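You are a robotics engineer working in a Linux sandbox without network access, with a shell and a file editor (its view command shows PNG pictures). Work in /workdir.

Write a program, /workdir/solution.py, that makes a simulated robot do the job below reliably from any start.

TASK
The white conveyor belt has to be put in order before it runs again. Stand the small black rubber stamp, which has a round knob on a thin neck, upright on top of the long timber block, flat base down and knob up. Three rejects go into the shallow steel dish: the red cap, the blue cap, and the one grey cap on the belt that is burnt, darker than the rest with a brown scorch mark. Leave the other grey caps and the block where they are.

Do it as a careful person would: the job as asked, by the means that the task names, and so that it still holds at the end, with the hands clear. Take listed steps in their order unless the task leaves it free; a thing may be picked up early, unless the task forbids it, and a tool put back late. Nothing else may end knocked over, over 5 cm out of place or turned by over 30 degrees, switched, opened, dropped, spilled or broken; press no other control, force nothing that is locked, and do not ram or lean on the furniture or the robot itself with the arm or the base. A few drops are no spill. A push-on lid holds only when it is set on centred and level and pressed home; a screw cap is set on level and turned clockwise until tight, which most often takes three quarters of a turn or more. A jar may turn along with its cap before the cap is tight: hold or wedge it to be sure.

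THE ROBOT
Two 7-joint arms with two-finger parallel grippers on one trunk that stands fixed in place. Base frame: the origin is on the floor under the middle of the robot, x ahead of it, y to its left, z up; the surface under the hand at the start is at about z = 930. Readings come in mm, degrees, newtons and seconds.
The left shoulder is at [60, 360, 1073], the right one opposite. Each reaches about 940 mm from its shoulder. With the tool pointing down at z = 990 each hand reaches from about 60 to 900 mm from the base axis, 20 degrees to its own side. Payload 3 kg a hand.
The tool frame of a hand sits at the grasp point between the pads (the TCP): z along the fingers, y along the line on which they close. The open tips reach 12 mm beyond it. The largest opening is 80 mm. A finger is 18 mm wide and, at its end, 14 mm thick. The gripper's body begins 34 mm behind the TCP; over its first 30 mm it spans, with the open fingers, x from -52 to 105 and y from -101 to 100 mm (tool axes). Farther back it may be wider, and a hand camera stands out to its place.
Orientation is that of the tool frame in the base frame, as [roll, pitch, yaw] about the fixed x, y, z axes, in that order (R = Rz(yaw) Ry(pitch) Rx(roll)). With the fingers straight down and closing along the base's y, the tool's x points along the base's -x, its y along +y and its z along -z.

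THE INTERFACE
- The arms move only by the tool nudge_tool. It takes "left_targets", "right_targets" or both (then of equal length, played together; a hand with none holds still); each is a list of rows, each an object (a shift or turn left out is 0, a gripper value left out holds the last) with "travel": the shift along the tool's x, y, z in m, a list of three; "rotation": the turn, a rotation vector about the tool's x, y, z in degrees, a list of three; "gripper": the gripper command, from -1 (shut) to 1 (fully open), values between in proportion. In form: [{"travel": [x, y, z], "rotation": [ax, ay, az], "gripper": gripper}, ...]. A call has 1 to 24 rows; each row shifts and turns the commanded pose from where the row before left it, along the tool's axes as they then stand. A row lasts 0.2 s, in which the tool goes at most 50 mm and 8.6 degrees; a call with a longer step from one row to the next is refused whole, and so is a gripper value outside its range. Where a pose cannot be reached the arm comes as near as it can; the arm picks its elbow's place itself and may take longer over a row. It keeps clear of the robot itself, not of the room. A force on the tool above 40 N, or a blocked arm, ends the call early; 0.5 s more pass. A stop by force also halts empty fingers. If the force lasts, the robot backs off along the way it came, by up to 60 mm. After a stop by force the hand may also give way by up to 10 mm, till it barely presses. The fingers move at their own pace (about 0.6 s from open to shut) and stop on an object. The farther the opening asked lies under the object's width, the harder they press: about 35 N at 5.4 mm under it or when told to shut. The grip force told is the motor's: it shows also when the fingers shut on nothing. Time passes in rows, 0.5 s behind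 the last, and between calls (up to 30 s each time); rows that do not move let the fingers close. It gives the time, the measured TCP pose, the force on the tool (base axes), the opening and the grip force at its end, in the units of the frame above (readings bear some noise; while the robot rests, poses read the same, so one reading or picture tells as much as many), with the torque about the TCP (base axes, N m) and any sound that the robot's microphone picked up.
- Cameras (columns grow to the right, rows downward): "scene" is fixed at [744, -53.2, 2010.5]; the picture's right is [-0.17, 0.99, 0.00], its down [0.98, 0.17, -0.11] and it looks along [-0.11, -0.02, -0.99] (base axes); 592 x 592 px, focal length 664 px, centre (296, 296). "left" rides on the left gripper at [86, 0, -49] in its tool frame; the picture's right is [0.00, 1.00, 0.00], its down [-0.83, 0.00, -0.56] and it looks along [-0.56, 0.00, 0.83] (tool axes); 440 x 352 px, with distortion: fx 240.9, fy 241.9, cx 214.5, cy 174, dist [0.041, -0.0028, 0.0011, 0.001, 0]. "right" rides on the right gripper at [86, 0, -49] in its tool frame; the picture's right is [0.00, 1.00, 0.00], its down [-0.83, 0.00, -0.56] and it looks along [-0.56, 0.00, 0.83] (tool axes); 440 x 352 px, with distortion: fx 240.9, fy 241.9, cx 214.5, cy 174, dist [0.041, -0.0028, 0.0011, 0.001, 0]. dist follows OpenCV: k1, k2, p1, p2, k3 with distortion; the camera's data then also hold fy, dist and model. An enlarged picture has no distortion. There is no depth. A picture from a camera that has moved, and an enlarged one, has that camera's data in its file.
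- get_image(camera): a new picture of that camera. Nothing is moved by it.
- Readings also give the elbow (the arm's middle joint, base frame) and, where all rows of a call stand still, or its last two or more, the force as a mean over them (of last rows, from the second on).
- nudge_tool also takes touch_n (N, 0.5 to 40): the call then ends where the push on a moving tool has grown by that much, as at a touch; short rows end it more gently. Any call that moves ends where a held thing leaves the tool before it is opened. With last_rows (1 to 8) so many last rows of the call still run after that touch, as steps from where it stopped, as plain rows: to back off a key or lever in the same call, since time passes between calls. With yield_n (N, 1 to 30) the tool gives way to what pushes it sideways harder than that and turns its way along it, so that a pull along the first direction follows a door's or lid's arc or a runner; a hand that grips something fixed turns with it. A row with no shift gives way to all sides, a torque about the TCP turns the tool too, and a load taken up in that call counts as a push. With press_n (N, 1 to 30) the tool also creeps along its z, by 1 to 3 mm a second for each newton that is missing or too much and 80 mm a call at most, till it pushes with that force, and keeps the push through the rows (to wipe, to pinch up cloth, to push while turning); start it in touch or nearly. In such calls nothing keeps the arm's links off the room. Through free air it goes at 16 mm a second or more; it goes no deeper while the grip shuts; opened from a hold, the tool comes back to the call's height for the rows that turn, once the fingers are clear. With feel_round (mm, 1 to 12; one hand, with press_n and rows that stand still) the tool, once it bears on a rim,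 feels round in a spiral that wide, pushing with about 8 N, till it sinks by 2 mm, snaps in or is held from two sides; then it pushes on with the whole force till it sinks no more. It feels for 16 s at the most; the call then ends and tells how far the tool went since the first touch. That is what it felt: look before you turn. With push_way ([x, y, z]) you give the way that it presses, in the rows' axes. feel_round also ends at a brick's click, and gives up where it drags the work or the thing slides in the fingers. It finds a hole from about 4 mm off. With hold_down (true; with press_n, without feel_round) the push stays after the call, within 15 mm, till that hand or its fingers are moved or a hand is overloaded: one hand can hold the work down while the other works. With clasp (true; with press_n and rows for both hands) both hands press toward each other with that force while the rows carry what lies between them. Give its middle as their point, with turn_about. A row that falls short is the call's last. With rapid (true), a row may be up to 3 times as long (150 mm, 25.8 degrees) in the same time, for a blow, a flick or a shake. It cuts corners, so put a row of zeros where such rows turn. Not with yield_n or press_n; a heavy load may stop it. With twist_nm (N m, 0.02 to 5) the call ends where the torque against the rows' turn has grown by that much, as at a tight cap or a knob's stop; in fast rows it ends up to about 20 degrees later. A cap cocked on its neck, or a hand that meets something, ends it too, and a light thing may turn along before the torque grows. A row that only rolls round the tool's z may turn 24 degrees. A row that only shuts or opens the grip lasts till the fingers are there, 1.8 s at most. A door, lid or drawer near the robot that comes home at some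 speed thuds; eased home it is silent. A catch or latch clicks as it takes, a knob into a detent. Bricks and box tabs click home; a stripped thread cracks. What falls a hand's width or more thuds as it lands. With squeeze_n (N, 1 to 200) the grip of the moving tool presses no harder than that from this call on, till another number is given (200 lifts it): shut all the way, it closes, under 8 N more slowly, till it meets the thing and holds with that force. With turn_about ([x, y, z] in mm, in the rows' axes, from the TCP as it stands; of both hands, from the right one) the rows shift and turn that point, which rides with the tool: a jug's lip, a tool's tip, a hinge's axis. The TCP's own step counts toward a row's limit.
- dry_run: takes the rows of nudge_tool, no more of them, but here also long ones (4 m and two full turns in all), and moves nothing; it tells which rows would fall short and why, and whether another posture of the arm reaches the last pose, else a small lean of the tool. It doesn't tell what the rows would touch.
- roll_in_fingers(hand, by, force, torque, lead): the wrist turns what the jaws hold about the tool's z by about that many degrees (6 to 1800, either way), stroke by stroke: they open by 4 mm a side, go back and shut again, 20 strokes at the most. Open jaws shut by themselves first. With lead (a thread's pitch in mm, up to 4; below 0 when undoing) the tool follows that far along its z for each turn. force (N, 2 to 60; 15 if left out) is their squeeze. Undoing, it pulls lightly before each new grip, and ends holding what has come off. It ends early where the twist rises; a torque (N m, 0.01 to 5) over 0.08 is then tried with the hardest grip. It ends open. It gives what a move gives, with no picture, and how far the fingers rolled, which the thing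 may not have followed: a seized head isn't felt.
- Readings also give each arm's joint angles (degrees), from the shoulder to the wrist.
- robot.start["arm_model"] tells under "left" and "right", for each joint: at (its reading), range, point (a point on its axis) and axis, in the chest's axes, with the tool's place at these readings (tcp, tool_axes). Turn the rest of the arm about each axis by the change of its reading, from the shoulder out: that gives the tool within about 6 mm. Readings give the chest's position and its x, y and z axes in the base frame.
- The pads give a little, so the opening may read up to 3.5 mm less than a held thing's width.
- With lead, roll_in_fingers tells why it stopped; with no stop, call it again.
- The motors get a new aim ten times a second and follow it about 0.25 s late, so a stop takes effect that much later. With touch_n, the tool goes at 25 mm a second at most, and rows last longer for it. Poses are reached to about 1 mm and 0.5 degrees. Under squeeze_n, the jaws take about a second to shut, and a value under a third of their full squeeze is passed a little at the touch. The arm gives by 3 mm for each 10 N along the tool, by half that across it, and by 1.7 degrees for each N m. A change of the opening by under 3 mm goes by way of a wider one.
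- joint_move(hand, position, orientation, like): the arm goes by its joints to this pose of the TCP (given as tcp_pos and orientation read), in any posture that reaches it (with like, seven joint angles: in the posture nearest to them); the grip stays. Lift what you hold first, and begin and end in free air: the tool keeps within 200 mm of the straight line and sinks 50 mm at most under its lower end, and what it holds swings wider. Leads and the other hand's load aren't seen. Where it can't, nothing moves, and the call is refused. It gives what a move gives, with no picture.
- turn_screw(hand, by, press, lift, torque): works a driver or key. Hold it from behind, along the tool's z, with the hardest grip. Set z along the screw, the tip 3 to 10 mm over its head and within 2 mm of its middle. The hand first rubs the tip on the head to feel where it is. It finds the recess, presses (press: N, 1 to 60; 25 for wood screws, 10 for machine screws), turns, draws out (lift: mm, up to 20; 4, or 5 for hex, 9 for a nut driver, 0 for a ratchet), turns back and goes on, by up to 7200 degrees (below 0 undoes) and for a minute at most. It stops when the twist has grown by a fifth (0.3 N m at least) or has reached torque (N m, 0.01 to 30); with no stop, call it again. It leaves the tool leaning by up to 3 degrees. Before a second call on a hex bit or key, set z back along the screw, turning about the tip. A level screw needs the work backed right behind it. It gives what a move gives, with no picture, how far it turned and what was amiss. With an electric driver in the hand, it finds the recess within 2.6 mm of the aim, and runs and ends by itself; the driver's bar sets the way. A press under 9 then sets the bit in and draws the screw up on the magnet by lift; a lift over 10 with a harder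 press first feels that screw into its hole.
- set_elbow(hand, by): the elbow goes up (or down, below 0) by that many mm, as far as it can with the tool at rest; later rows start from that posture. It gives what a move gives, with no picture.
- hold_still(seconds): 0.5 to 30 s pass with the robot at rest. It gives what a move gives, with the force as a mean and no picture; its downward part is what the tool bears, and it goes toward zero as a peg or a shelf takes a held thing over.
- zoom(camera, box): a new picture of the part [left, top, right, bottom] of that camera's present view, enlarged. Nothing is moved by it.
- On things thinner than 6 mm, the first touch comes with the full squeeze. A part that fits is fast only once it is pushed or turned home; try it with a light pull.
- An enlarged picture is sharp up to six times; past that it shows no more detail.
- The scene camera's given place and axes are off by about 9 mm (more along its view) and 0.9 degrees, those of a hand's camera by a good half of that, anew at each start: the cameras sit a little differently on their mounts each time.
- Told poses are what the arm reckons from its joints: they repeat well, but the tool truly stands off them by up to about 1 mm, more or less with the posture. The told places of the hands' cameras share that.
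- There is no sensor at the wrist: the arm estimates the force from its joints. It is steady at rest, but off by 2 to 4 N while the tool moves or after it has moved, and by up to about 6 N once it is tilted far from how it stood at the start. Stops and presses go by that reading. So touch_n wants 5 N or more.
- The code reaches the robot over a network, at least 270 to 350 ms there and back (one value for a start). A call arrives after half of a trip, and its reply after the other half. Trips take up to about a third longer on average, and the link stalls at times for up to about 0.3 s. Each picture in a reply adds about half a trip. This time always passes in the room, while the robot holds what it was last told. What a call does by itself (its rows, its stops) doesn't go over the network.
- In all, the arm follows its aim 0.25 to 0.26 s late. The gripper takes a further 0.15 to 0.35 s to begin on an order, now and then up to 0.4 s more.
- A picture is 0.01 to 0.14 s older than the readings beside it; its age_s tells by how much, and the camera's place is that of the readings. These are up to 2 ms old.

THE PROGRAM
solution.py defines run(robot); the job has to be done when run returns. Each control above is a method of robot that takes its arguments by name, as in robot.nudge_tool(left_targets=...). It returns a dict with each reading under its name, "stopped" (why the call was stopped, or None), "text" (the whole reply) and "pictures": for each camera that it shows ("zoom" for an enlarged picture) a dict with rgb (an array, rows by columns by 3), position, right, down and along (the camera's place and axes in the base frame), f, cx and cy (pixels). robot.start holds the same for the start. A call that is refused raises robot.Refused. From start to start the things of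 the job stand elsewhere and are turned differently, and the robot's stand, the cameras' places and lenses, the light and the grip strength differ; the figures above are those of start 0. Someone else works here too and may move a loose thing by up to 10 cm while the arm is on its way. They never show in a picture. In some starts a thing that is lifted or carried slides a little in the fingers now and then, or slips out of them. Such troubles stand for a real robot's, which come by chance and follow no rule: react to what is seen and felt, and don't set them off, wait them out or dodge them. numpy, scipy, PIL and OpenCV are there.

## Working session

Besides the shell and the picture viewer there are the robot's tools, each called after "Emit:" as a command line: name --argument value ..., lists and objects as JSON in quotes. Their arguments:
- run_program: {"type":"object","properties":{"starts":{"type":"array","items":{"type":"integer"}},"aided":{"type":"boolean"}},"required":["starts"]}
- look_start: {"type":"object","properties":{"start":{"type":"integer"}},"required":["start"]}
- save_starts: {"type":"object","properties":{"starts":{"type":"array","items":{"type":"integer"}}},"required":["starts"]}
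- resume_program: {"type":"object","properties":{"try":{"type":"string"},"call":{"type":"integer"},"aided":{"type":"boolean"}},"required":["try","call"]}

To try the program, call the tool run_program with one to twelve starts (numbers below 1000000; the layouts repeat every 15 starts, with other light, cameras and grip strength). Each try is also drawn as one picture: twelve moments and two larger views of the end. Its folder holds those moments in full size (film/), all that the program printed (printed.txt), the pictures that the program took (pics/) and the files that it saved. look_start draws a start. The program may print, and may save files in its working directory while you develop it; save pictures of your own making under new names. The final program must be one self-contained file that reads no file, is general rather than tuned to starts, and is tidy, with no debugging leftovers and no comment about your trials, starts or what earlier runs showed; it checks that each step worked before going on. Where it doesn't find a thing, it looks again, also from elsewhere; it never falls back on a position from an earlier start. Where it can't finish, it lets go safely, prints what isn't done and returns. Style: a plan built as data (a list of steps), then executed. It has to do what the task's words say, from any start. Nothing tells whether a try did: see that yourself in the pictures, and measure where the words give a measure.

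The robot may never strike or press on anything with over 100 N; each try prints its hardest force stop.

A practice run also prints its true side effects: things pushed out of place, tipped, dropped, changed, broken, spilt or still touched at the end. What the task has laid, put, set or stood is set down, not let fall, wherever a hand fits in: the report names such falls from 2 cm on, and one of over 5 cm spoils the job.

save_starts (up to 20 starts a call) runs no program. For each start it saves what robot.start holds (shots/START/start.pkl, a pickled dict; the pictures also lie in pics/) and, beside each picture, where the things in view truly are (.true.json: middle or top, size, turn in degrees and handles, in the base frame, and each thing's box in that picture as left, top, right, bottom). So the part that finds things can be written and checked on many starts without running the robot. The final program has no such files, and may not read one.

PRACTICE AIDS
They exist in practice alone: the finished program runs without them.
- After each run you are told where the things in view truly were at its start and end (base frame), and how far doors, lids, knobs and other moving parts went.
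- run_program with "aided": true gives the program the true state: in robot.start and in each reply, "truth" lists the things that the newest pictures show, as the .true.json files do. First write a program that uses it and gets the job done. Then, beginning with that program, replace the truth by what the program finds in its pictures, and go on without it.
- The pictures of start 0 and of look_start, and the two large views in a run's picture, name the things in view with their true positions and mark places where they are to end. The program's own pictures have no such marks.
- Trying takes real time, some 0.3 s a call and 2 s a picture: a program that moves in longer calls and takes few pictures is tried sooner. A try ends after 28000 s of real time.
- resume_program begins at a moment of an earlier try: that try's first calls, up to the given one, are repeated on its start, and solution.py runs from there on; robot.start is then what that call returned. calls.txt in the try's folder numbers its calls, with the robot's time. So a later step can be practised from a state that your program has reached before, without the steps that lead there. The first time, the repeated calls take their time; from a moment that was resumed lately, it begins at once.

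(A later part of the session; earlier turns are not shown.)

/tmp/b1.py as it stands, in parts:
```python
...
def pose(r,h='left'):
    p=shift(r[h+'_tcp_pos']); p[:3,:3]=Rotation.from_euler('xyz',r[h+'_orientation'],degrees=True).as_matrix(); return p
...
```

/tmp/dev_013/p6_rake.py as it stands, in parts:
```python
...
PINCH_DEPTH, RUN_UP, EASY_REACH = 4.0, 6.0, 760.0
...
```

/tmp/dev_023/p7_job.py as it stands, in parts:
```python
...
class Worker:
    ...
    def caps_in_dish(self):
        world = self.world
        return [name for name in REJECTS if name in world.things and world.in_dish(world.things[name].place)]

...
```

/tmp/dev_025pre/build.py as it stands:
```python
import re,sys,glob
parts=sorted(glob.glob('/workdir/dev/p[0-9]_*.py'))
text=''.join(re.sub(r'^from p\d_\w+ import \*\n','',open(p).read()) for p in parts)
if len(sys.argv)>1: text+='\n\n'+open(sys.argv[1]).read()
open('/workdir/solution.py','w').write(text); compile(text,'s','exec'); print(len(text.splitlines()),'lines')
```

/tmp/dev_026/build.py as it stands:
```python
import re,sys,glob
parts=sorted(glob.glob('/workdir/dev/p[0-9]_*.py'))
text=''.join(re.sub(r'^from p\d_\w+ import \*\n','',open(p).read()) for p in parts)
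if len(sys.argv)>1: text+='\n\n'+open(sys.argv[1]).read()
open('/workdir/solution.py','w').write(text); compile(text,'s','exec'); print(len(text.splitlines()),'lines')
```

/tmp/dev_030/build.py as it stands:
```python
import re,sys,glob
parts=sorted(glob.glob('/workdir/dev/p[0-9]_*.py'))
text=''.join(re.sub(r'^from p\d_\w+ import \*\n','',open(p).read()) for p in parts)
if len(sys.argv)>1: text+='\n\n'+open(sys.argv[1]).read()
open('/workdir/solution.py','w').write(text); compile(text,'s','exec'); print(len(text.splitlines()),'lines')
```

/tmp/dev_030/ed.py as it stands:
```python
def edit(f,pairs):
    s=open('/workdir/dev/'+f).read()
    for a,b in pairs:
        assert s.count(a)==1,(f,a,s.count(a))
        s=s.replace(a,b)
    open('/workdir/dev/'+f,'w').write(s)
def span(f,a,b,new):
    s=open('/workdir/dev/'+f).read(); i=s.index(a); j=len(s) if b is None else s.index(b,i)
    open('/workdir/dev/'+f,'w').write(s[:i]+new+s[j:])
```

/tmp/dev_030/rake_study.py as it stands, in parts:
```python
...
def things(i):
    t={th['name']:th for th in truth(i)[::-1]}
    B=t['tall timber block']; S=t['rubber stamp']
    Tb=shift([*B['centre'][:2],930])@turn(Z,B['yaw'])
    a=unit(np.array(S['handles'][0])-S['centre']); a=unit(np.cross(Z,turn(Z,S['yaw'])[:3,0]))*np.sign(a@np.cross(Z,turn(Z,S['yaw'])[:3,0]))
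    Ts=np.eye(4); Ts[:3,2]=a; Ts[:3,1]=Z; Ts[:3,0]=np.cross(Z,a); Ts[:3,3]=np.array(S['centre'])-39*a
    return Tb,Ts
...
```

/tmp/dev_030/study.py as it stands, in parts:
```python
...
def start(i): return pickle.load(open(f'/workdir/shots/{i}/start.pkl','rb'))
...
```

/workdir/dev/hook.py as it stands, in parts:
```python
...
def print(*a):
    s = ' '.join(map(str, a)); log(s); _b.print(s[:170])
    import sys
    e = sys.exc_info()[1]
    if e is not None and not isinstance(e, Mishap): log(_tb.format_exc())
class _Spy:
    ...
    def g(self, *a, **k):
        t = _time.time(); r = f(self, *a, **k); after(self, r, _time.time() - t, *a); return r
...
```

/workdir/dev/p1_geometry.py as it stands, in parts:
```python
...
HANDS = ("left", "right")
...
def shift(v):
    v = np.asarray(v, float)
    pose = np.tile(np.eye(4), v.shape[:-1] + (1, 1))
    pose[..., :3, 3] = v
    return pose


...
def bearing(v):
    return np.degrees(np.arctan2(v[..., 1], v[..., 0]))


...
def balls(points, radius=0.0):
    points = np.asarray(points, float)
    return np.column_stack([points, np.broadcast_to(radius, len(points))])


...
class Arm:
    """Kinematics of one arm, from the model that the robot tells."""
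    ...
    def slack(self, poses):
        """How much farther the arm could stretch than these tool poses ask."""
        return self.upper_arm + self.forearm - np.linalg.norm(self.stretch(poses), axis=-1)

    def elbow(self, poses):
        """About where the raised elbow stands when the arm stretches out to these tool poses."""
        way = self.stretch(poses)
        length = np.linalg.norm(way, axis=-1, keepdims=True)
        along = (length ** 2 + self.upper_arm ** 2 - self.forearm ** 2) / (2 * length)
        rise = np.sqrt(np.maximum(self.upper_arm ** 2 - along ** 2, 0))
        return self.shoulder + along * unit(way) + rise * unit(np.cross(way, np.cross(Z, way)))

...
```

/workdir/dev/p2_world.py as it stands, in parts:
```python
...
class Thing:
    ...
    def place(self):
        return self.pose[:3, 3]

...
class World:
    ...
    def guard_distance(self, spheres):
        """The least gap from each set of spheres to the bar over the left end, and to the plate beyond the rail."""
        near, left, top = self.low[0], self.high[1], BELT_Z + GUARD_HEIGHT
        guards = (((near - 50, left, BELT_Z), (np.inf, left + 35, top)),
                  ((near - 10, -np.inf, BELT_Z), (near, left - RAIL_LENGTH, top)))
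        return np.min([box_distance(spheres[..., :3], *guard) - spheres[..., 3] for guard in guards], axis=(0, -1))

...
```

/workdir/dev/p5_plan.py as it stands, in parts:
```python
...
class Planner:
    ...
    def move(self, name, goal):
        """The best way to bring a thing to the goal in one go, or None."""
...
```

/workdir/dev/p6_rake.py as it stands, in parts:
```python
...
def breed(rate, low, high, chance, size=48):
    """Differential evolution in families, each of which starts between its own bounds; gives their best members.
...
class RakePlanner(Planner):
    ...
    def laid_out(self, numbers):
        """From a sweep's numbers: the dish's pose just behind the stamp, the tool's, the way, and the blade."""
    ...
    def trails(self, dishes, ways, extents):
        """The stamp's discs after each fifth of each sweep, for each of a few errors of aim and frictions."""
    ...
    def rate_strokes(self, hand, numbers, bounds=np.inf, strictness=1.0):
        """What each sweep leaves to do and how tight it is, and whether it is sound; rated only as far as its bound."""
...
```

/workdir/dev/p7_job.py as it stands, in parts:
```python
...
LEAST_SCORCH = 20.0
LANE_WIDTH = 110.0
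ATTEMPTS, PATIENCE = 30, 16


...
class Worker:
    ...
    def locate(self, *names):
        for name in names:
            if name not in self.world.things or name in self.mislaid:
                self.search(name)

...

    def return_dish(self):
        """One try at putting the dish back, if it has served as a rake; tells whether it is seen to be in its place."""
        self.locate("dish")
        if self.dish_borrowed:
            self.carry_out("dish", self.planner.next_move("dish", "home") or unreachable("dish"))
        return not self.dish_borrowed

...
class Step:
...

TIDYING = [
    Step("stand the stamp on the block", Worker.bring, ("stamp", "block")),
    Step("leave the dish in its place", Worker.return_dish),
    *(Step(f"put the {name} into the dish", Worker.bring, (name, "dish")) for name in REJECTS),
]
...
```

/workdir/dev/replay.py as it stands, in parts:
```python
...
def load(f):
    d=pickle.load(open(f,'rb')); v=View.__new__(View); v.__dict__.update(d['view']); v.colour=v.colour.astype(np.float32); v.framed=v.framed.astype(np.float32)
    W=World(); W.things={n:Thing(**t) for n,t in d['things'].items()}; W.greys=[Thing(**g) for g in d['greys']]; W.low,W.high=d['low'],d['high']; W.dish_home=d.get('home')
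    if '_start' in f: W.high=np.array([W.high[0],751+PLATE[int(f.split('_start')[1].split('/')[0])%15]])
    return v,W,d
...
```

```bash
cd /workdir/dev; python3 - <<'E'
from ed import *
edit('p7_job.py',[
("LANE_WIDTH = 110.0\n","LANE_WIDTH = 110.0\nCRAMPED_DISH, DISH_SHIFT = 85.0, 22.0\n"),
("""    def return_dish(self):
        \"\"\"One try at putting the dish back, if it has served as a rake; tells whether it is seen to be in its place.\"\"\"
""","""    def ease_dish(self):
        \"\"\"Give the empty dish a place a little farther in if, by the near edge, no hand could set caps side by side.\"\"\"
        self.locate("dish")
        world, home = self.world, self.world.dish_home
        if home[0, 3] - world.low[0] < CRAMPED_DISH and not world.caps_in_dish():
            world.dish_home = shift(DISH_SHIFT * X) @ home
            if self.planner.move("dish", "home"):
                self.dish_borrowed = True
            else:
                world.dish_home = home

    def return_dish(self):
        \"\"\"One try at putting the dish in its place, if it is not there; tells whether it is seen to be there.\"\"\"
"""),
("""TIDYING = [
    Step("stand the stamp on the block", Worker.bring, ("stamp", "block")),
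""","""TIDYING = [
    Step("stand the stamp on the block", Worker.bring, ("stamp", "block")),
    Step("see that a hand has room at the dish", Worker.ease_dish),
""")])
E
cat > /tmp/rk2.py <<'E'
from replay import *
import p6_rake, sys
st=pickle.load(open(sorted(glob.glob('/workdir/shots/*/start.pkl'))[0],'rb'))
arms={h:Arm(h,st) for h in HANDS}
f=sys.argv[1]
_,W,dd=load('/workdir/runs/'+f); print(f,W.things['stamp'].place,bearing(W.things['stamp'].pose[:3,2]),[g.place[:2].round().tolist() for g in W.greys if g.place[0]<1100 and g.place[1]>-300])
P=RakePlanner(arms,W)
p6_rake.SEARCH_STAGES=((12,90,0.6),(12,70,1.2),(12,100,3.0))
for h in sys.argv[2:]:
    stamp=W.things['stamp']; inward = bearing(arms[h].shoulder - stamp.place)
    bounds = np.array([[(inward - 110, inward + 110), (50, 340), (inward + yaw, inward + yaw + 40), (30, 100),(0, 1), (5, 15), (around, around + 130), (-36, 36), (2, PINCH_DEPTH), (-1, 1)] for yaw, around in product(range(-120, 120, 40), (50, 180))], float)
    N=breed(lambda *g:P.rate_strokes(h,*g)[0],bounds[...,0],bounds[...,1],P.chance)[::12]
    c,s=P.rate_strokes(h,N,strictness=3.0); D,T,w,e=P.laid_out(N); tr=P.trails(D,w,e)[-1]
    for i in np.argsort(c)[:8]:
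        print(h,'%.1f'%c[i],s[i],N[i].round(1),'slack %.0f'%arms[h].slack(T[i]),'elb %.0f'%W.guard_distance(balls(arms[h].elbow(T[i:i+1]),80)[:,None])[0],'ends',tr[:,i].mean(axis=-1).round())
E
export OMP_NUM_THREADS=1; (./py /tmp/rk2.py 031_start235/view102.pkl right left > /tmp/a.txt 2>&1 &  ./py /tmp/rk2.py 031_start205/view132.pkl right left > /tmp/b.txt 2>&1; wait); cat /tmp/a.txt /tmp/b.txt; cut -c1-120 ../runs/031_start220/log.txt | grep "stroke\|spot stamp\|rake {'touch_n': 12}"; for r in 024_start115 024_start130 025_start145 026_start160; do echo $r;  grep "stroke\|spot stamp scene" ../runs/$r/log.txt | cut -c1-80 | head -12; done
```

```text
031_start235/view102.pkl [967.8 -68.  945. ] 58.45465124050466 [[1039.0, -288.0], [1036.0, -219.0], [918.0, -214.0], [1035.0, -129.0]]
right 20.8 True [ -95.1   51.  -236.8   61.5    1.    12.8  101.9   -2.6    8.9    0.4] slack 8 elb 26 ends [979.-75.j 981.-76.j 978.-79.j]
right 21.3 True [ -98.1   50.  -227.2   76.2    1.     6.9   87.3   36.     9.    -0.9] slack 9 elb 30 ends [979.-71.j 984.-72.j 982.-77.j]
right 29.2 False [-177.8   95.9 -221.5   90.     0.     5.1   81.3   27.9    2.     0. ] slack 12 elb 0 ends [921.-42.j 925.-35.j 925.-42.j]
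right 44.2 False [-259.4   50.  -148.6   85.8    0.     5.   219.1  -14.7    9.     1. ] slack 21 elb 36 ends [975.-32.j 974.-35.j 981.-45.j]
right 44.5 False [-260.1   50.1 -149.    86.2    0.     5.3  247.3  -31.1    8.8   -0.7] slack 20 elb 40 ends [975.-32.j 973.-35.j 981.-45.j]
right 44.6 False [-257.5   50.2 -149.2   78.2    0.     5.6  225.    -5.4    2.4   -0.8] slack 16 elb 20 ends [974.-32.j 973.-36.j 981.-46.j]
right 44.9 False [-260.9   50.  -148.7   80.2    0.     5.   229.3   -8.8    4.6   -0.2] slack 23 elb 34 ends [974.-35.j 983.-45.j 981.-46.j]
right 46.9 False [-235.9   50.  -217.4   51.4    0.     5.   130.2  -21.7    8.6   -1. ] slack 20 elb 20 ends [972.-30.j 978.-36.j 974.-36.j]
left 20.2 True [247.1  50.7 114.   81.8   1.    5.   96.4  32.1   2.6  -0. ] slack 9 elb 200 ends [975.-62.j 978.-66.j 974.-73.j]
left 21.3 True [257.9  50.  119.2  84.5   1.    5.   94.8  33.3   6.3  -1. ] slack 17 elb 214 ends [976.-69.j 979.-70.j 980.-74.j]
left 26.0 False [250.4  69.5 187.8  86.6   1.   15.  247.1 -16.6   2.   -1. ] slack 1 elb 169 ends [973.-82.j 971.-83.j 972.-89.j]
left 34.9 False [246.1  89.7 198.1 100.    0.8  15.  241.8 -24.2   2.   -0.1] slack -4 elb 182 ends [939.-124.j 934.-119.j 931.-112.j]
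left 37.9 False [246.1  61.1 109.4  70.1   1.   11.  123.2  -2.3   3.6   0. ] slack 2 elb 195 ends [973.-66.j 977.-70.j 972.-79.j]
left 37.9 False [245.9  68.4 110.8  70.9   1.    9.8 120.5   1.2   4.6   0.9] slack 2 elb 195 ends [972.-70.j 977.-73.j 971.-84.j]
left 39.7 False [236.1  87.2 195.1 100.    1.    9.2 251.6 -30.    2.    0.8] slack -4 elb 170 ends [942.-121.j 937.-120.j 930.-115.j]
left 63.7 False [ 63.9  50.  185.5  91.3   0.    5.1 209.5  -3.7   2.    0.8] slack 2 elb 229 ends [992.-41.j 992.-45.j 988.-44.j]
031_start205/view132.pkl [972. -53. 945.] 48.83759253281526 [[1039.0, -284.0], [1036.0, -216.0], [921.0, -214.0], [1036.0, -127.0]]
right 22.6 True [ -93.3   50.  -229.7   63.4    1.    12.3   97.1    2.     9.     0.9] slack 7 elb 19 ends [988.-62.j 991.-64.j 989.-67.j]
right 22.7 True [ -94.    50.  -220.7   74.3    1.     8.5   84.    35.1    9.    -0.4] slack 7 elb 20 ends [988.-59.j 994.-59.j 989.-65.j]
right 24.3 True [ -96.6   50.  -228.3   47.2    1.     8.7  108.1  -21.9    2.     1. ] slack 9 elb 16 ends [987.-61.j 991.-62.j 988.-66.j]
right 47.9 False [-259.    50.  -150.4   90.     0.     5.   250.3  -34.9    2.     1. ] slack 18 elb 35 ends [985.-21.j 987.-29.j 985.-31.j]
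right 49.8 False [-241.9   50.  -236.5   55.9    0.     5.1   79.2   30.7    9.     1. ] slack 16 elb 41 ends [985.-22.j 987.-29.j 985.-32.j]
right 50.6 False [-235.3   50.   -95.2   56.8    0.    13.3  288.5  -25.9    9.     0.1] slack 13 elb 22 ends [980.-19.j 986.-28.j 984.-30.j]
right 51.6 False [-246.7   50.  -197.    93.9    0.     5.8  107.5   36.     8.8   -0.9] slack 22 elb 40 ends [985.-18.j 988.-27.j 985.-29.j]
right 53.5 False [-248.8   50.  -244.1   57.3    0.     7.4  162.9  -35.7    8.9    0.9] slack 10 elb 18 ends [986.-17.j 989.-26.j 985.-28.j]
left 19.9 True [241.2  50.  110.7  82.    1.    5.   98.8  27.4   2.3  -0.6] slack 6 elb 188 ends [980.-52.j 983.-55.j 980.-61.j]
left 19.9 True [241.2  50.1 110.6  81.7   1.    5.1  99.4  27.    2.   -0.5] slack 6 elb 187 ends [980.-52.j 983.-55.j 980.-61.j]
left 20.0 True [241.9  50.  110.8  83.1   1.    5.   99.   28.5   3.   -1. ] slack 6 elb 187 ends [980.-52.j 983.-55.j 980.-61.j]
left 20.5 True [246.8  56.4 114.2  81.9   1.    5.   95.8  32.6   2.4  -0.6] slack 8 elb 198 ends [979.-59.j 984.-61.j 981.-66.j]
left 22.5 True [248.8  50.7 190.3  92.8   1.   14.3 245.2 -20.9   4.3  -0.4] slack 2 elb 176 ends [974.-72.j 974.-71.j 976.-73.j]
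left 27.0 False [252.7  50.  190.8  93.3   1.   15.  245.5 -20.1   4.4  -0.9] slack 4 elb 179 ends [975.-75.j 976.-74.j 976.-77.j]
left 42.9 False [246.6  79.7 194.9 100.    0.9  15.  244.1 -27.4   2.   -0.9] slack -6 elb 173 ends [975.-59.j 977.-56.j 946.-97.j]
left 45.8 False [238.6 106.8 198.3  99.7   1.   15.  242.  -23.9   2.   -1. ] slack -7 elb 178 ends [960. -79.j 961. -80.j 925.-118.j]
46: stroke left way [-157. -255.] cost 15.6 slack 2 skip 88 106s
46: stroke left way [-141. -235.] cost 15.3 slack 2 skip 88 96s
46: stroke right None 74s
79:   rake {'touch_n': 12} True [71.4  5.7] [2.5, -0.3, -1.9]
92:   spot stamp scene [971  81 945] lyin 0.97
92: stroke left way [-113. -195.] cost 20.2 slack 2 skip 78 51s
92: stroke left way [ -96. -193.] cost 18.7 slack 2 skip 78 41s
92: stroke right None 46s
108:   rake {'touch_n': 12} False [2.5 0.3] [2.5, 1.8, 0.0]
126:   spot stamp scene [ 897 -123  945] lyin 0.96
126: stroke right way [-243.  169.] cost 1.9 slack 45 skip 38 15s
126: stroke right way [-135.  -68.] cost 2.1 slack 22 skip 58 18s
126: stroke left way [-152. -127.] cost 8.1 slack 5 skip 38 23s
177:   rake {'touch_n': 12} False [0.6 0.1] [3.0, -2.8, -1.1]
192:   spot stamp scene [667  31 945] lyin 0.92
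197:   spot stamp left [665  30 945] lyin 0.97
212:   spot stamp left -
217:   spot stamp left [ 906   85 1020] stan 0.98
298:   spot stamp scene [ 908   85 1020] stan 1.00
024_start115
47: stroke left way [-155. -262.] cost 14.9 slack 2 skip 78 [239 304 129  88  51
47: stroke left way [-168. -295.] cost 16.4 slack 2 skip 78 [240 340 135  92  53
47: stroke right None None 41s
88: stroke left way [-128. -225.] cost 15.9 slack 2 skip 78 [240 259 138  92  56
88: stroke left way [-132. -232.] cost 15.7 slack 2 skip 68 [240 267 136  92  55
88: stroke right None None 20s
128: stroke right way [-116.  -17.] cost 0.6 slack 16 skip 38 [-171  117 -175   
128: stroke right way [-120.  -12.] cost 0.7 slack 13 skip 38 [-174  121 -158   
128: stroke left way [-111. -179.] cost 4.1 slack 6 skip 38 [238 211 187  95  78
163:   spot stamp scene [ 808 -160  945] lyin 0.91
267:   spot stamp scene [ 876   41 1020] stan 1.00
024_start130
46: stroke left way [-158. -264.] cost 14.8 slack 2 skip 78 [239 308 129  88  50
46: stroke left way [-128. -225.] cost 15.4 slack 2 skip 78 [240 259 135  92  53
46: stroke right None None 38s
93:   spot stamp scene [ 855 -200  945] lyin 0.89
223:   spot stamp scene [ 926  114 1020] stan 1.00
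025_start145
46: stroke left way [-155. -264.] cost 14.9 slack 2 skip 78 [240 306 129  88  50
46: stroke left way [-132. -225.] cost 15.2 slack 2 skip 78 [240 261 130  89  50
46: stroke right None None 36s
94:   spot stamp scene [969 -74 945] lyin 0.98
94: stroke right way [  -7. -124.] cost 14.1 slack 9 skip 38 [ -93  124 -242   5
94: stroke right way [ -15. -132.] cost 14.1 slack 8 skip 38 [ -97  133 -246   4
94: stroke left way [ -6. -50.] cost 17.4 slack 20 skip 78 [263  51 118  83 100 
120:   spot stamp scene [ 993 -158  945] lyin 0.88
120: stroke right way [-258.  133.] cost 3.8 slack 21 skip 38 [-207  291 -231   
120: stroke right way [-255.  129.] cost 3.7 slack 14 skip 38 [-207  286 -230   
120: stroke left None None 24s
150:   spot stamp scene [781 -15 945] lyin 0.99
026_start160
49: stroke left way [-117. -202.] cost 15.8 slack 2 skip 78 [240 233 136  92  56
49: stroke left way [-127. -213.] cost 15.4 slack 2 skip 88 [239 248 131  88  53
49: stroke right None None 70s
87: stroke left way [-116. -189.] cost 16.4 slack 2 skip 88 [239 222 132  88  58
87: stroke left way [-126. -211.] cost 15.4 slack 2 skip 88 [239 246 131  88  52
87: stroke right None None 27s
111: stroke left way [-121. -206.] cost 15.6 slack 1 skip 78 [240 239 132  88  5
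111: stroke left way [-110. -196.] cost 16.2 slack 2 skip 78 [241 224 137  93  5
111: stroke right None None 22s
143:   spot stamp scene [972 -45 945] lyin 0.93
143: stroke right way [ -0. -50.] cost 19.2 slack 7 skip 48 [ -90   50 -220   78
143: stroke right way [  0. -50.] cost 19.5 slack 9 skip 38 [ -90   50 -225   69
```

```bash
cd /workdir/dev; ls; wc -l p[0-9]_*.py; awk 'length>120 {print FILENAME": "FNR}' p[0-9]_*.py; cat p7_job.py
```

```text
__pycache__
build.py
ctest.py
dtest.py
ed.py
gtest.py
gtest2.py
heights.py
hook.py
hook_base.py
mont.py
old_p6.txt
old_p7.txt
p1_geometry.py
p2_world.py
p3_vision.py
p4_rig.py
p5_plan.py
p6_rake.py
p7_job.py
pin.py
pred.py
psim.py
ptest.py
py
rake_study.py
replay.py
resume.py
rs2.py
rs3.py
rs4.py
rs5.py
rt2.py
rtest.py
rtest_old.py
sdata.py
slips.py
stest.py
study.py
top.py
util.py
v_tmp.py
vtest.py
   256 p1_geometry.py
   141 p2_world.py
   398 p3_vision.py
   134 p4_rig.py
   321 p5_plan.py
   278 p6_rake.py
   512 p7_job.py
  2040 total
from p6_rake import *


# ---------------------------------------------------------------- doing the job

PARK = ((330, 540, 1320), 0, 0)
LOOKOUTS = (((660, 20, 1210), 60, -8), ((560, 130, 1270), -10, -10), ((700, 190, 1250), -90, -10),
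            ((800, 90, 1250), -175, -30), ((520, 420, 1230), 170, -20))
WIDTHS = {"stamp": (15.0, 35.0), "cap": (15.0, 44.0), "dish": (1.2, 12.0)}
SEATING = {"stamp": 5.0, "cap": 5.0, "dish": 9.0}
SLIDES = {"stamp": 2.0, "cap": 5.0, "dish": 5.0}
ARRIVAL_HEIGHTS = {"block": LIFT, "dish": 45.0, "belt": LIFT, "home": LIFT}
LANDMARKS = ("block", "stamp", "red cap", "blue cap")
LEAST_SCORCH = 20.0
LANE_WIDTH = 110.0
CRAMPED_DISH, DISH_SHIFT = 85.0, 22.0
ATTEMPTS, PATIENCE = 30, 16


def mirrored(hand, place, heading, lean):
    side = 1.0 if hand == "left" else -1.0
    return hand_pose(np.multiply(place, [1, side, 1]), side * heading, lean)


def unmoved(before, now, slack):
    """Whether two sightings of a thing agree within so many mm and degrees; a block's two ends are alike."""
    ends = (0, 180) if before.shape == "block" else (0,)
    return before.rest == now.rest and any(max(gap(before.pose @ turn(Z, end), now.pose)) < slack for end in ends)


def unreachable(name):
    raise DeadEnd(f"no hand can take hold of the {name} and bring it where it has to go")


@dataclass
class Load:
    """What a hand holds: its name, its pose in the tool's frame, and the fingers' opening on it."""
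    hand: str
    name: str
    hold: np.ndarray
    width: float


class Worker:
    def __init__(self, robot):
        self.rig, self.world = Rig(robot), World()
        self.planner = RakePlanner(self.rig.arms, self.world)
        self.load = None
        self.mislaid = set()
        self.dish_borrowed = False

    # ---- getting about

    def carried(self, hand):
        return self.load.name if self.load and self.load.hand == hand else None

    def bulk(self, hand):
        """Spheres, in the tool's frame, that cover a hand and what it holds."""
        load = [carry(self.load.hold, skin_balls(shape_of(self.load.name)))] if self.carried(hand) else []
        return np.vstack([HAND_BALLS, finger_balls(self.rig.opening(hand)), *load])

    def travel(self, hand, goal, onward=()):
        """Bring the hand to the goal: low and straight for a short way or with a load, else aloft by the joints."""
        rig, name = self.rig, self.carried(hand)
        self.park(HANDS[1 - HANDS.index(hand)])
        start = rig.pose(hand)
        distance, angle = gap(start, goal)
        if name or (distance < 160 and angle < 50):
            for route in islice(self.planner.routes(hand, start, goal, self.bulk(hand), [name]), 6):
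                stops = np.array([*route, *onward])
                if self.planner.spares_arm(hand, rig.joints(hand), stops) and rig.reaches(hand, stops):
                    for stop in route:
                        rig.glide(hand, stop, CARRY_PACE if name else FREE_PACE)
                    return
        self.fly(hand, goal)

    def fly(self, hand, goal):
        rig, bulk = self.rig, self.bulk(hand)
        pace = CARRY_PACE if self.carried(hand) else FREE_PACE
        rig.glide(hand, self.planner.aloft(hand, rig.pose(hand), bulk), pace)
        poses, postures = self.planner.flight(hand, rig.joints(hand), goal, bulk)
        for pose, joints in zip(poses, postures):
            if not rig.swing(hand, pose, joints):
                rig.glide(hand, pose, pace)
        rig.glide(hand, poses[-1], pace)
        rig.glide(hand, goal, pace)

    def park(self, hand):
        if gap(self.rig.pose(hand), mirrored(hand, *PARK))[0] > 20:
            self.fly(hand, mirrored(hand, *PARK))

    def stow(self):
        for hand in HANDS:
            self.park(hand)

    # ---- looking

    def views_from(self, posts):
        """A picture from each of the hands' posts that can be got to."""
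        for hand, pose in posts:
            try:
                self.travel(hand, pose)
            except Hindrance as hindrance:
                print(f"A view is left out, as {hindrance}")
            else:
                yield self.rig.look(hand)

    def overviews(self):
        """Pictures of the whole belt: from the scene camera, then from each hand at its lookouts."""
        self.stow()
        yield self.rig.look("scene")
        yield from self.views_from((hand, mirrored(hand, *lookout)) for hand, lookout in product(HANDS, LOOKOUTS))

    def close_ups(self, place, distance=230.0):
        """Pictures of one place, each from another side."""
        return self.views_from(self.planner.viewpoints(place, distance))

    def survey(self):
        """Find the things and the belt's edges, and learn how the cameras sit."""
        world, sightings = self.world, []
        views = list(self.overviews())
        for name in LANDMARKS:
            found = [(view, thing) for view in views for thing in view.find(name, world)[:1]]
            if found:
                best = max((thing for _, thing in found),
                           key=lambda one: one.quality + sum(two.quality for _, two in found if apart(one, two) < 20))
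                world.things[name] = best
                sightings += [(view, name, thing) for view, thing in found
                              if apart(thing, best) < (70 if view.camera == "scene" else 30)]
        if "block" not in world.things:
            raise DeadEnd("the block is not seen")
        self.rig.mounts, poses = calibrate(sightings, world.things, self.rig.mounts)
        for name, pose in poses.items():
            world.things[name].pose = pose
        for view in views:
            view.set_mount(self.rig.mounts[view.camera])
            view.mask_robot()
        dishes = [dish for view in views for dish in view.find_dish(world)]
        if dishes:
            self.note_dish(max(dishes, key=lambda dish: dish.quality))
        world.low, world.high = belt_edges(views, world)
        world.high[1] = guard_bar(views, world)
        world.greys = grey_caps(views, world)

    def pick_out_burnt_cap(self):
        """Look closely at the grey caps, the darkest first, till one shows the scorch mark."""
        world = self.world
        self.stow()
        scene = self.rig.look("scene")
        doubtful = list(world.greys)
        for cap in world.greys:
            if any(cap is other for other in doubtful) and scene.sees(cap.place + ring(25, 0, 8), world).all():
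                close = self.rig.enlarge(scene, cap.place, 170)
                doubtful = [other for other in doubtful if not close.sees(other.place + ring(25, 0, 8), world).all()]
                if self.spot("burnt cap", close):
                    return
        for cap in doubtful + world.greys:
            view = next(self.close_ups(cap.place), None)
            if view and self.spot("burnt cap", self.rig.enlarge(view, cap.place, 120)):
                return
        raise DeadEnd("no grey cap shows a scorch mark")

    def burnt_caps(self, view):
        """What may be the burnt cap in a picture: a scorched cap, or once that was seen, a grey one in its place."""
        world, last = self.world, self.world.things.get("burnt cap")
        caps = [cap for cap in view.find("grey cap", world) if not world.in_dish(cap.place)]
        found = sorted((cap for cap in caps if view.scorch(cap) > LEAST_SCORCH), key=view.scorch, reverse=True)
        if last:
            leeway = 60 if "burnt cap" in self.mislaid else 20
            found += [cap for cap in caps
                      if apart(cap, last) < leeway and all(apart(cap, grey) > 25 for grey in world.greys)]
            if world.in_dish(last.place) or "burnt cap" in self.mislaid:
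                found += view.find_grey_in_dish(world) if "dish" in world.things else []
        return found

    def note_dish(self, dish):
        """Take in a sighting of the dish. Its home, and the caps in it, go along where someone else has moved it."""
        world, last = self.world, self.world.things.get("dish")
        if last and apart(last, dish) < 15 and dish.quality < last.quality - 0.1 and "dish" not in self.mislaid:
            return
        if last is None or (apart(last, dish) > 20 and not self.dish_borrowed):
            world.dish_home = dish.pose
            for name in world.caps_in_dish():
                world.things[name].pose = shift(dish.place - last.place) @ world.things[name].pose
        world.things["dish"] = dish
        self.dish_borrowed &= max(gap(world.dish_home, dish.pose)) > 20

    def spot(self, name, view):
        """Take a thing's place from a picture, if the picture shows it."""
        world = self.world
        if name == "dish":
            found = view.find_dish(world)
        else:
            found = self.burnt_caps(view) if name == "burnt cap" else view.find(name, world)
        if not found:
            return False
        if name == "dish":
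            self.note_dish(found[0])
        else:
            world.things[name] = found[0]
        if name == "burnt cap":
            world.greys = [grey for grey in world.greys if apart(grey, found[0]) > 20]
        self.mislaid.discard(name)
        return True

    def search(self, name):
        """Look for a thing where it was last known, then all over the belt."""
        last = self.world.things.get(name)
        near = self.close_ups(last.place + 10 * Z, 300.0) if last and name != "block" else []
        if not any(self.spot(name, view) for view in chain(islice(near, 2), self.overviews(), near)):
            self.mislaid.add(name)
            if name == "stamp":
                self.world.things.pop(name, None)
            raise DeadEnd(f"the {name} is not found")

    def locate(self, *names):
        for name in names:
            if name not in self.world.things or name in self.mislaid:
                self.search(name)

    def stays(self, name, hand, slack):
        """Look at a thing again, from a hand that hovers there if it can, and tell whether it is where it was.

        A hand with a load does not go searching: the load is to be put down first.
        """
        before, hover = self.world.things[name], self.rig.pose(hand)
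        if name == "block" and not self.rig.look("scene").belies(before):
            return True
        if name == "block" or not any(self.spot(name, self.rig.look(camera)) for camera in (hand, "scene")):
            if self.load:
                self.mislaid.add(name)
                raise Hindrance(hand, hover, f"the {name} is not seen where it was")
            self.search(name)
            if unmoved(before, self.world.things[name], slack):
                self.travel(hand, hover)
        return unmoved(before, self.world.things[name], slack)

    # ---- handling

    def take(self, name, move):
        """Grip and lift a thing. Tells False, with nothing touched, where it lies otherwise than planned for."""
        rig, hand, planned = self.rig, move.hand, self.world.things[name]
        rig.grip(hand, OPENINGS[planned.shape])
        self.travel(hand, backed(move.grasp, LAST_LOOK[planned.shape]), [move.grasp])
        if not self.stays(name, hand, 10):
            return False
        hold = np.linalg.inv(move.grasp) @ planned.pose
        grasp = self.world.things[name].pose @ np.linalg.inv(hold)
        self.mislaid.add(name)
        rig.glide(hand, backed(grasp, 30), CARRY_PACE)
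        rig.glide(hand, grasp, SLOW_PACE, touch_n=10)
        width = rig.grip(hand, 0)
        least, most = WIDTHS[planned.shape]
        if not least < width < most:
            raise Mishap(f"the fingers shut to {width:.0f} mm on the {name}")
        self.load = Load(hand, name, hold, width)
        self.dish_borrowed |= name == "dish"
        rig.glide(hand, lifted(grasp), SLOW_PACE)
        self.check_hold()
        return True

    def check_hold(self, may_slide=False):
        load = self.load
        before, load.width = load.width, self.rig.opening(load.hand)
        if load.width < 1.2:
            self.lose_track()
            raise Mishap(f"the {load.name} has slipped out of the fingers")
        if abs(load.width - before) > SLIDES[shape_of(load.name)] and not may_slide:
            raise Mishap(f"the {load.name} has slid in the fingers")

    def lose_track(self):
        load, self.load = self.load, None
        thing, held = self.world.things[load.name], self.rig.pose(load.hand) @ load.hold
        thing.pose = shift((held[:3, 3] - thing.place) * [1, 1, 0]) @ thing.pose
        if load.name == "dish":
            thing.pose = shift(thing.place) @ turn(Z, twist(held))

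    def deliver(self, goal):
        """Carry the held thing to the goal, see that the goal has not moved, and set the thing down there."""
        rig, planner, load = self.rig, self.planner, self.load
        for _ in range(3):
            release, cost = planner.release(load.name, planner.rests(load.name, goal), load.hand, load.hold,
                                            rig.joints(load.hand))
            if not np.isfinite(cost):
                break
            hover = planner.raised(load.hand, release, ARRIVAL_HEIGHTS[goal])
            doorstep = planner.doorstep(rig.pose(load.hand), hover, self.bulk(load.hand), [load.name])
            if goal == "dish" and doorstep is not None:
                self.travel(load.hand, doorstep, [hover])
                self.check_hold()
            self.travel(load.hand, hover, [lifted(release), release, backed(release)])
            self.check_hold(may_slide=goal == "dish")
            if goal in ("belt", "home") or self.stays(goal, load.hand, 6):
                return self.set_down(release, goal)
        raise DeadEnd(f"there is no way to leave the {load.name} at the {goal}")

    def put_aside(self):
        """Put down what is held: the dish in its own place if the hand can, and anything else on a free spot."""
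        if self.load.name == "dish":
            with suppress(DeadEnd):
                return self.deliver("home")
        self.deliver("belt")

    def set_down(self, release, goal):
        """Lower the held thing till it is felt to stand, let go, and draw the hand back."""
        rig, load = self.rig, self.load
        rig.glide(load.hand, lifted(release), CARRY_PACE)
        force = SEATING[shape_of(load.name)]
        rig.feel(load.hand, lifted(release, 8), SLOW_PACE, touch_n=force + 3)
        touched = rig.feel(load.hand, lifted(release, -14), FINE_PACE, touch_n=force)
        self.check_hold(may_slide=goal != "block")
        if not touched and goal == "block":
            rig.glide(load.hand, lifted(release), SLOW_PACE)
            self.mislaid.add(goal)
            raise Mishap(f"the {load.name} meets no {goal}")
        self.world.things[load.name].pose = release @ load.hold
        self.let_go(load.hand, RELEASE_OPENINGS[shape_of(load.name)])

    def let_go(self, hand, opening):
        self.rig.grip(hand, opening)
        self.load, pose = None, self.rig.pose(hand)
        self.rig.glide(hand, backed(pose, 30), SLOW_PACE)
        self.rig.glide(hand, backed(pose), CARRY_PACE)

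    def recover(self):
        """After a mishap: put down what a hand still holds, and draw low hands back."""
        rig = self.rig
        for _ in range(3):
            with suppress(Exception):
                if self.load:
                    self.check_hold()
                    self.put_aside()
        if self.load:
            pose = rig.pose(self.load.hand)
            rig.feel(self.load.hand, lifted(pose, BELT_Z - pose[2, 3]), SLOW_PACE, touch_n=6)
            self.lose_track()
        for hand in HANDS:
            if rig.pose(hand)[2, 3] < SAFE_LEVEL - 20:
                with suppress(Mishap):
                    self.let_go(hand, min(rig.opening(hand) + 20, FULL_OPENING))

    def carry_out(self, name, move):
        """Make a move and see where the thing ends. Tells False where the thing had been moved beforehand."""
        if not self.take(name, move):
            return False
        self.deliver(move.goal)
        if not self.spot(name, self.rig.look(move.hand)):
            self.search(name)
        return True

    def make_way(self, name):
        """Bring a cap forward while there is no stamp on the block for the arm to sweep off."""
        self.locate("block", name)
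        move = self.planner.lies_past_block(name) and self.planner.move(name, "belt")
        return not move or self.carry_out(name, move)

    def arrived(self, name, goal):
        thing = self.world.things[name]
        if goal == "dish":
            return bool(self.world.in_dish(thing.place))
        return thing.rest == "standing" and thing.floor == BLOCK_TOP

    def bring(self, name, goal):
        """One try at bringing a thing to its goal, or nearer to it; tells whether it is seen to be there."""
        self.locate(goal, name)
        if not self.arrived(name, goal):
            move = self.planner.next_move(name, goal)
            if move:
                self.carry_out(name, move)
            elif name == "stamp":
                self.rake()
            else:
                unreachable(name)
        return self.arrived(name, goal)

    # ---- raking

    def clear_away(self, places):
        """Move the rejects that lie near these places to free spots, and tell whether any was moved."""
        self.planner.reserved, moved = places, False
        for name in REJECTS:
            cap = self.world.things.get(name)
            near = cap and np.linalg.norm(cap.place - places, axis=1).min() < LANE_WIDTH
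            move = near and self.planner.move(name, "belt")
            moved |= bool(move and self.carry_out(name, move))
        return moved

    def rake(self):
        """Clear the stamp's way, sweep it nearer with the empty dish, and see where things then lie."""
        world, planner = self.world, self.planner
        place = world.things["stamp"].place
        if self.clear_away(place[None]):
            return
        self.locate("dish")
        if world.caps_in_dish():
            raise DeadEnd("the stamp lies out of reach, and the dish is no longer free to serve as a rake")
        stroke = planner.best_stroke()
        if stroke is None:
            raise DeadEnd("the stamp lies out of reach, even for the dish as a rake")
        self.clear_away(stroke.lane)
        fetch = planner.fetch(stroke)
        if fetch is None:
            self.carry_out("dish", planner.move("dish", "belt") or unreachable("dish"))
            fetch = planner.fetch(stroke) or unreachable("dish")
        gate = planner.gate(stroke)
        if self.take("dish", fetch):
            self.sweep(stroke, gate)
            self.put_aside()
            self.stow()
            scene = self.rig.look("scene")
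            for name in ("block", *MOVABLE):
                self.spot(name, scene)

    def sweep(self, stroke, gate):
        """Pass the dish low over the stamp, dip it in behind and, unless it has met something, draw it along."""
        rig, planner, hand, stamp = self.rig, self.planner, stroke.hand, self.world.things["stamp"]
        self.travel(hand, gate, [planner.swung_up(stroke, stroke.start), stroke.start])
        self.check_hold()
        self.mislaid |= {"stamp", "block"}
        rig.feel(hand, planner.swung_up(stroke, stroke.start), CARRY_PACE)
        if not rig.stopped:
            rig.feel(hand, stroke.start, SLOW_PACE, touch_n=12)
        self.check_hold()
        dipped = rig.pose(hand)
        if gap(dipped, stroke.start)[0] < 12:
            rig.feel(hand, shift(stroke.way) @ dipped, SWEEP_PACE)
            stamp.pose = shift((rig.pose(hand) - dipped)[:3, 3] * [1, 1, 0]) @ stamp.pose
            self.check_hold()
            rig.glide(hand, shift(-8 * unit(stroke.way)) @ rig.pose(hand), SLOW_PACE)
        else:
            planner.hindered[hand].append(stroke.start)
        rig.glide(hand, planner.swung_up(stroke, rig.pose(hand)), CARRY_PACE)
        rig.glide(hand, gate, CARRY_PACE)
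        self.check_hold()

    def ease_dish(self):
        """Give the empty dish a place a little farther in if, by the near edge, no hand could set caps side by side."""
        self.locate("dish")
        world, home = self.world, self.world.dish_home
        if home[0, 3] - world.low[0] < CRAMPED_DISH and not world.caps_in_dish():
            world.dish_home = shift(DISH_SHIFT * X) @ home
            if self.planner.move("dish", "home"):
                self.dish_borrowed = True
            else:
                world.dish_home = home

    def return_dish(self):
        """One try at putting the dish in its place, if it is not there; tells whether it is seen to be there."""
        self.locate("dish")
        if self.dish_borrowed:
            self.carry_out("dish", self.planner.next_move("dish", "home") or unreachable("dish"))
        return not self.dish_borrowed

    def review(self):
        """Look at all four things again, so that any that is out of place is fetched once more."""
        self.stow()
        scene = self.rig.look("scene")
        for name in ("dish", "stamp", *REJECTS):
            thing = self.world.things.get(name)
            seen = thing is not None and scene.sees(thing.place[None]).all()
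            if not (seen and self.spot(name, self.rig.enlarge(scene, thing.place, 240))):
                self.mislaid.add(name)


@dataclass
class Step:
    what: str
    action: object
    arguments: tuple = ()


TIDYING = [
    Step("stand the stamp on the block", Worker.bring, ("stamp", "block")),
    Step("see that a hand has room at the dish", Worker.ease_dish),
    Step("leave the dish in its place", Worker.return_dish),
    *(Step(f"put the {name} into the dish", Worker.bring, (name, "dish")) for name in REJECTS),
]
PLAN = [
    Step("survey the belt", Worker.survey),
    Step("pick out the burnt cap", Worker.pick_out_burnt_cap),
    *(Step(f"have the {name} on the near side of the block", Worker.make_way, (name,)) for name in REJECTS),
    *TIDYING,
    Step("look the work over", Worker.review),
    *TIDYING,
    Step("draw the hands clear", Worker.stow),
]


def execute(worker, step):
    """Try a step till it works, and tell whether it did. A step that has more to do tells False."""
    patience = PATIENCE
    for _ in range(ATTEMPTS):
        try:
            if step.action(worker, *step.arguments) in (True, None):
                return True
        except Exception as trouble:
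            print(f"Trying to {step.what}: {trouble}")
            if isinstance(trouble, Hindrance):
                worker.planner.hindered[trouble.hand].append(trouble.pose)
            with suppress(Exception):
                worker.recover()
            patience -= getattr(trouble, "weight", DeadEnd.weight)
            if patience <= 0:
                break
    return False


def run(robot):
    worker = Worker(robot)
    done = {step.what: execute(worker, step) for step in PLAN}
    undone = [what for what, worked in done.items() if not worked]
    print("Not done: " + "; ".join(undone) if undone else "All done.")
```

```bash
cd /workdir/dev; cp -r /workdir/dev /tmp/dev_032; python3 build.py hook.py; python3 -c "import ast;ast.parse(open('/workdir/solution.py').read())"; wc -l /workdir/solution.py
```

```text
2108 lines
2108 /workdir/solution.py
```

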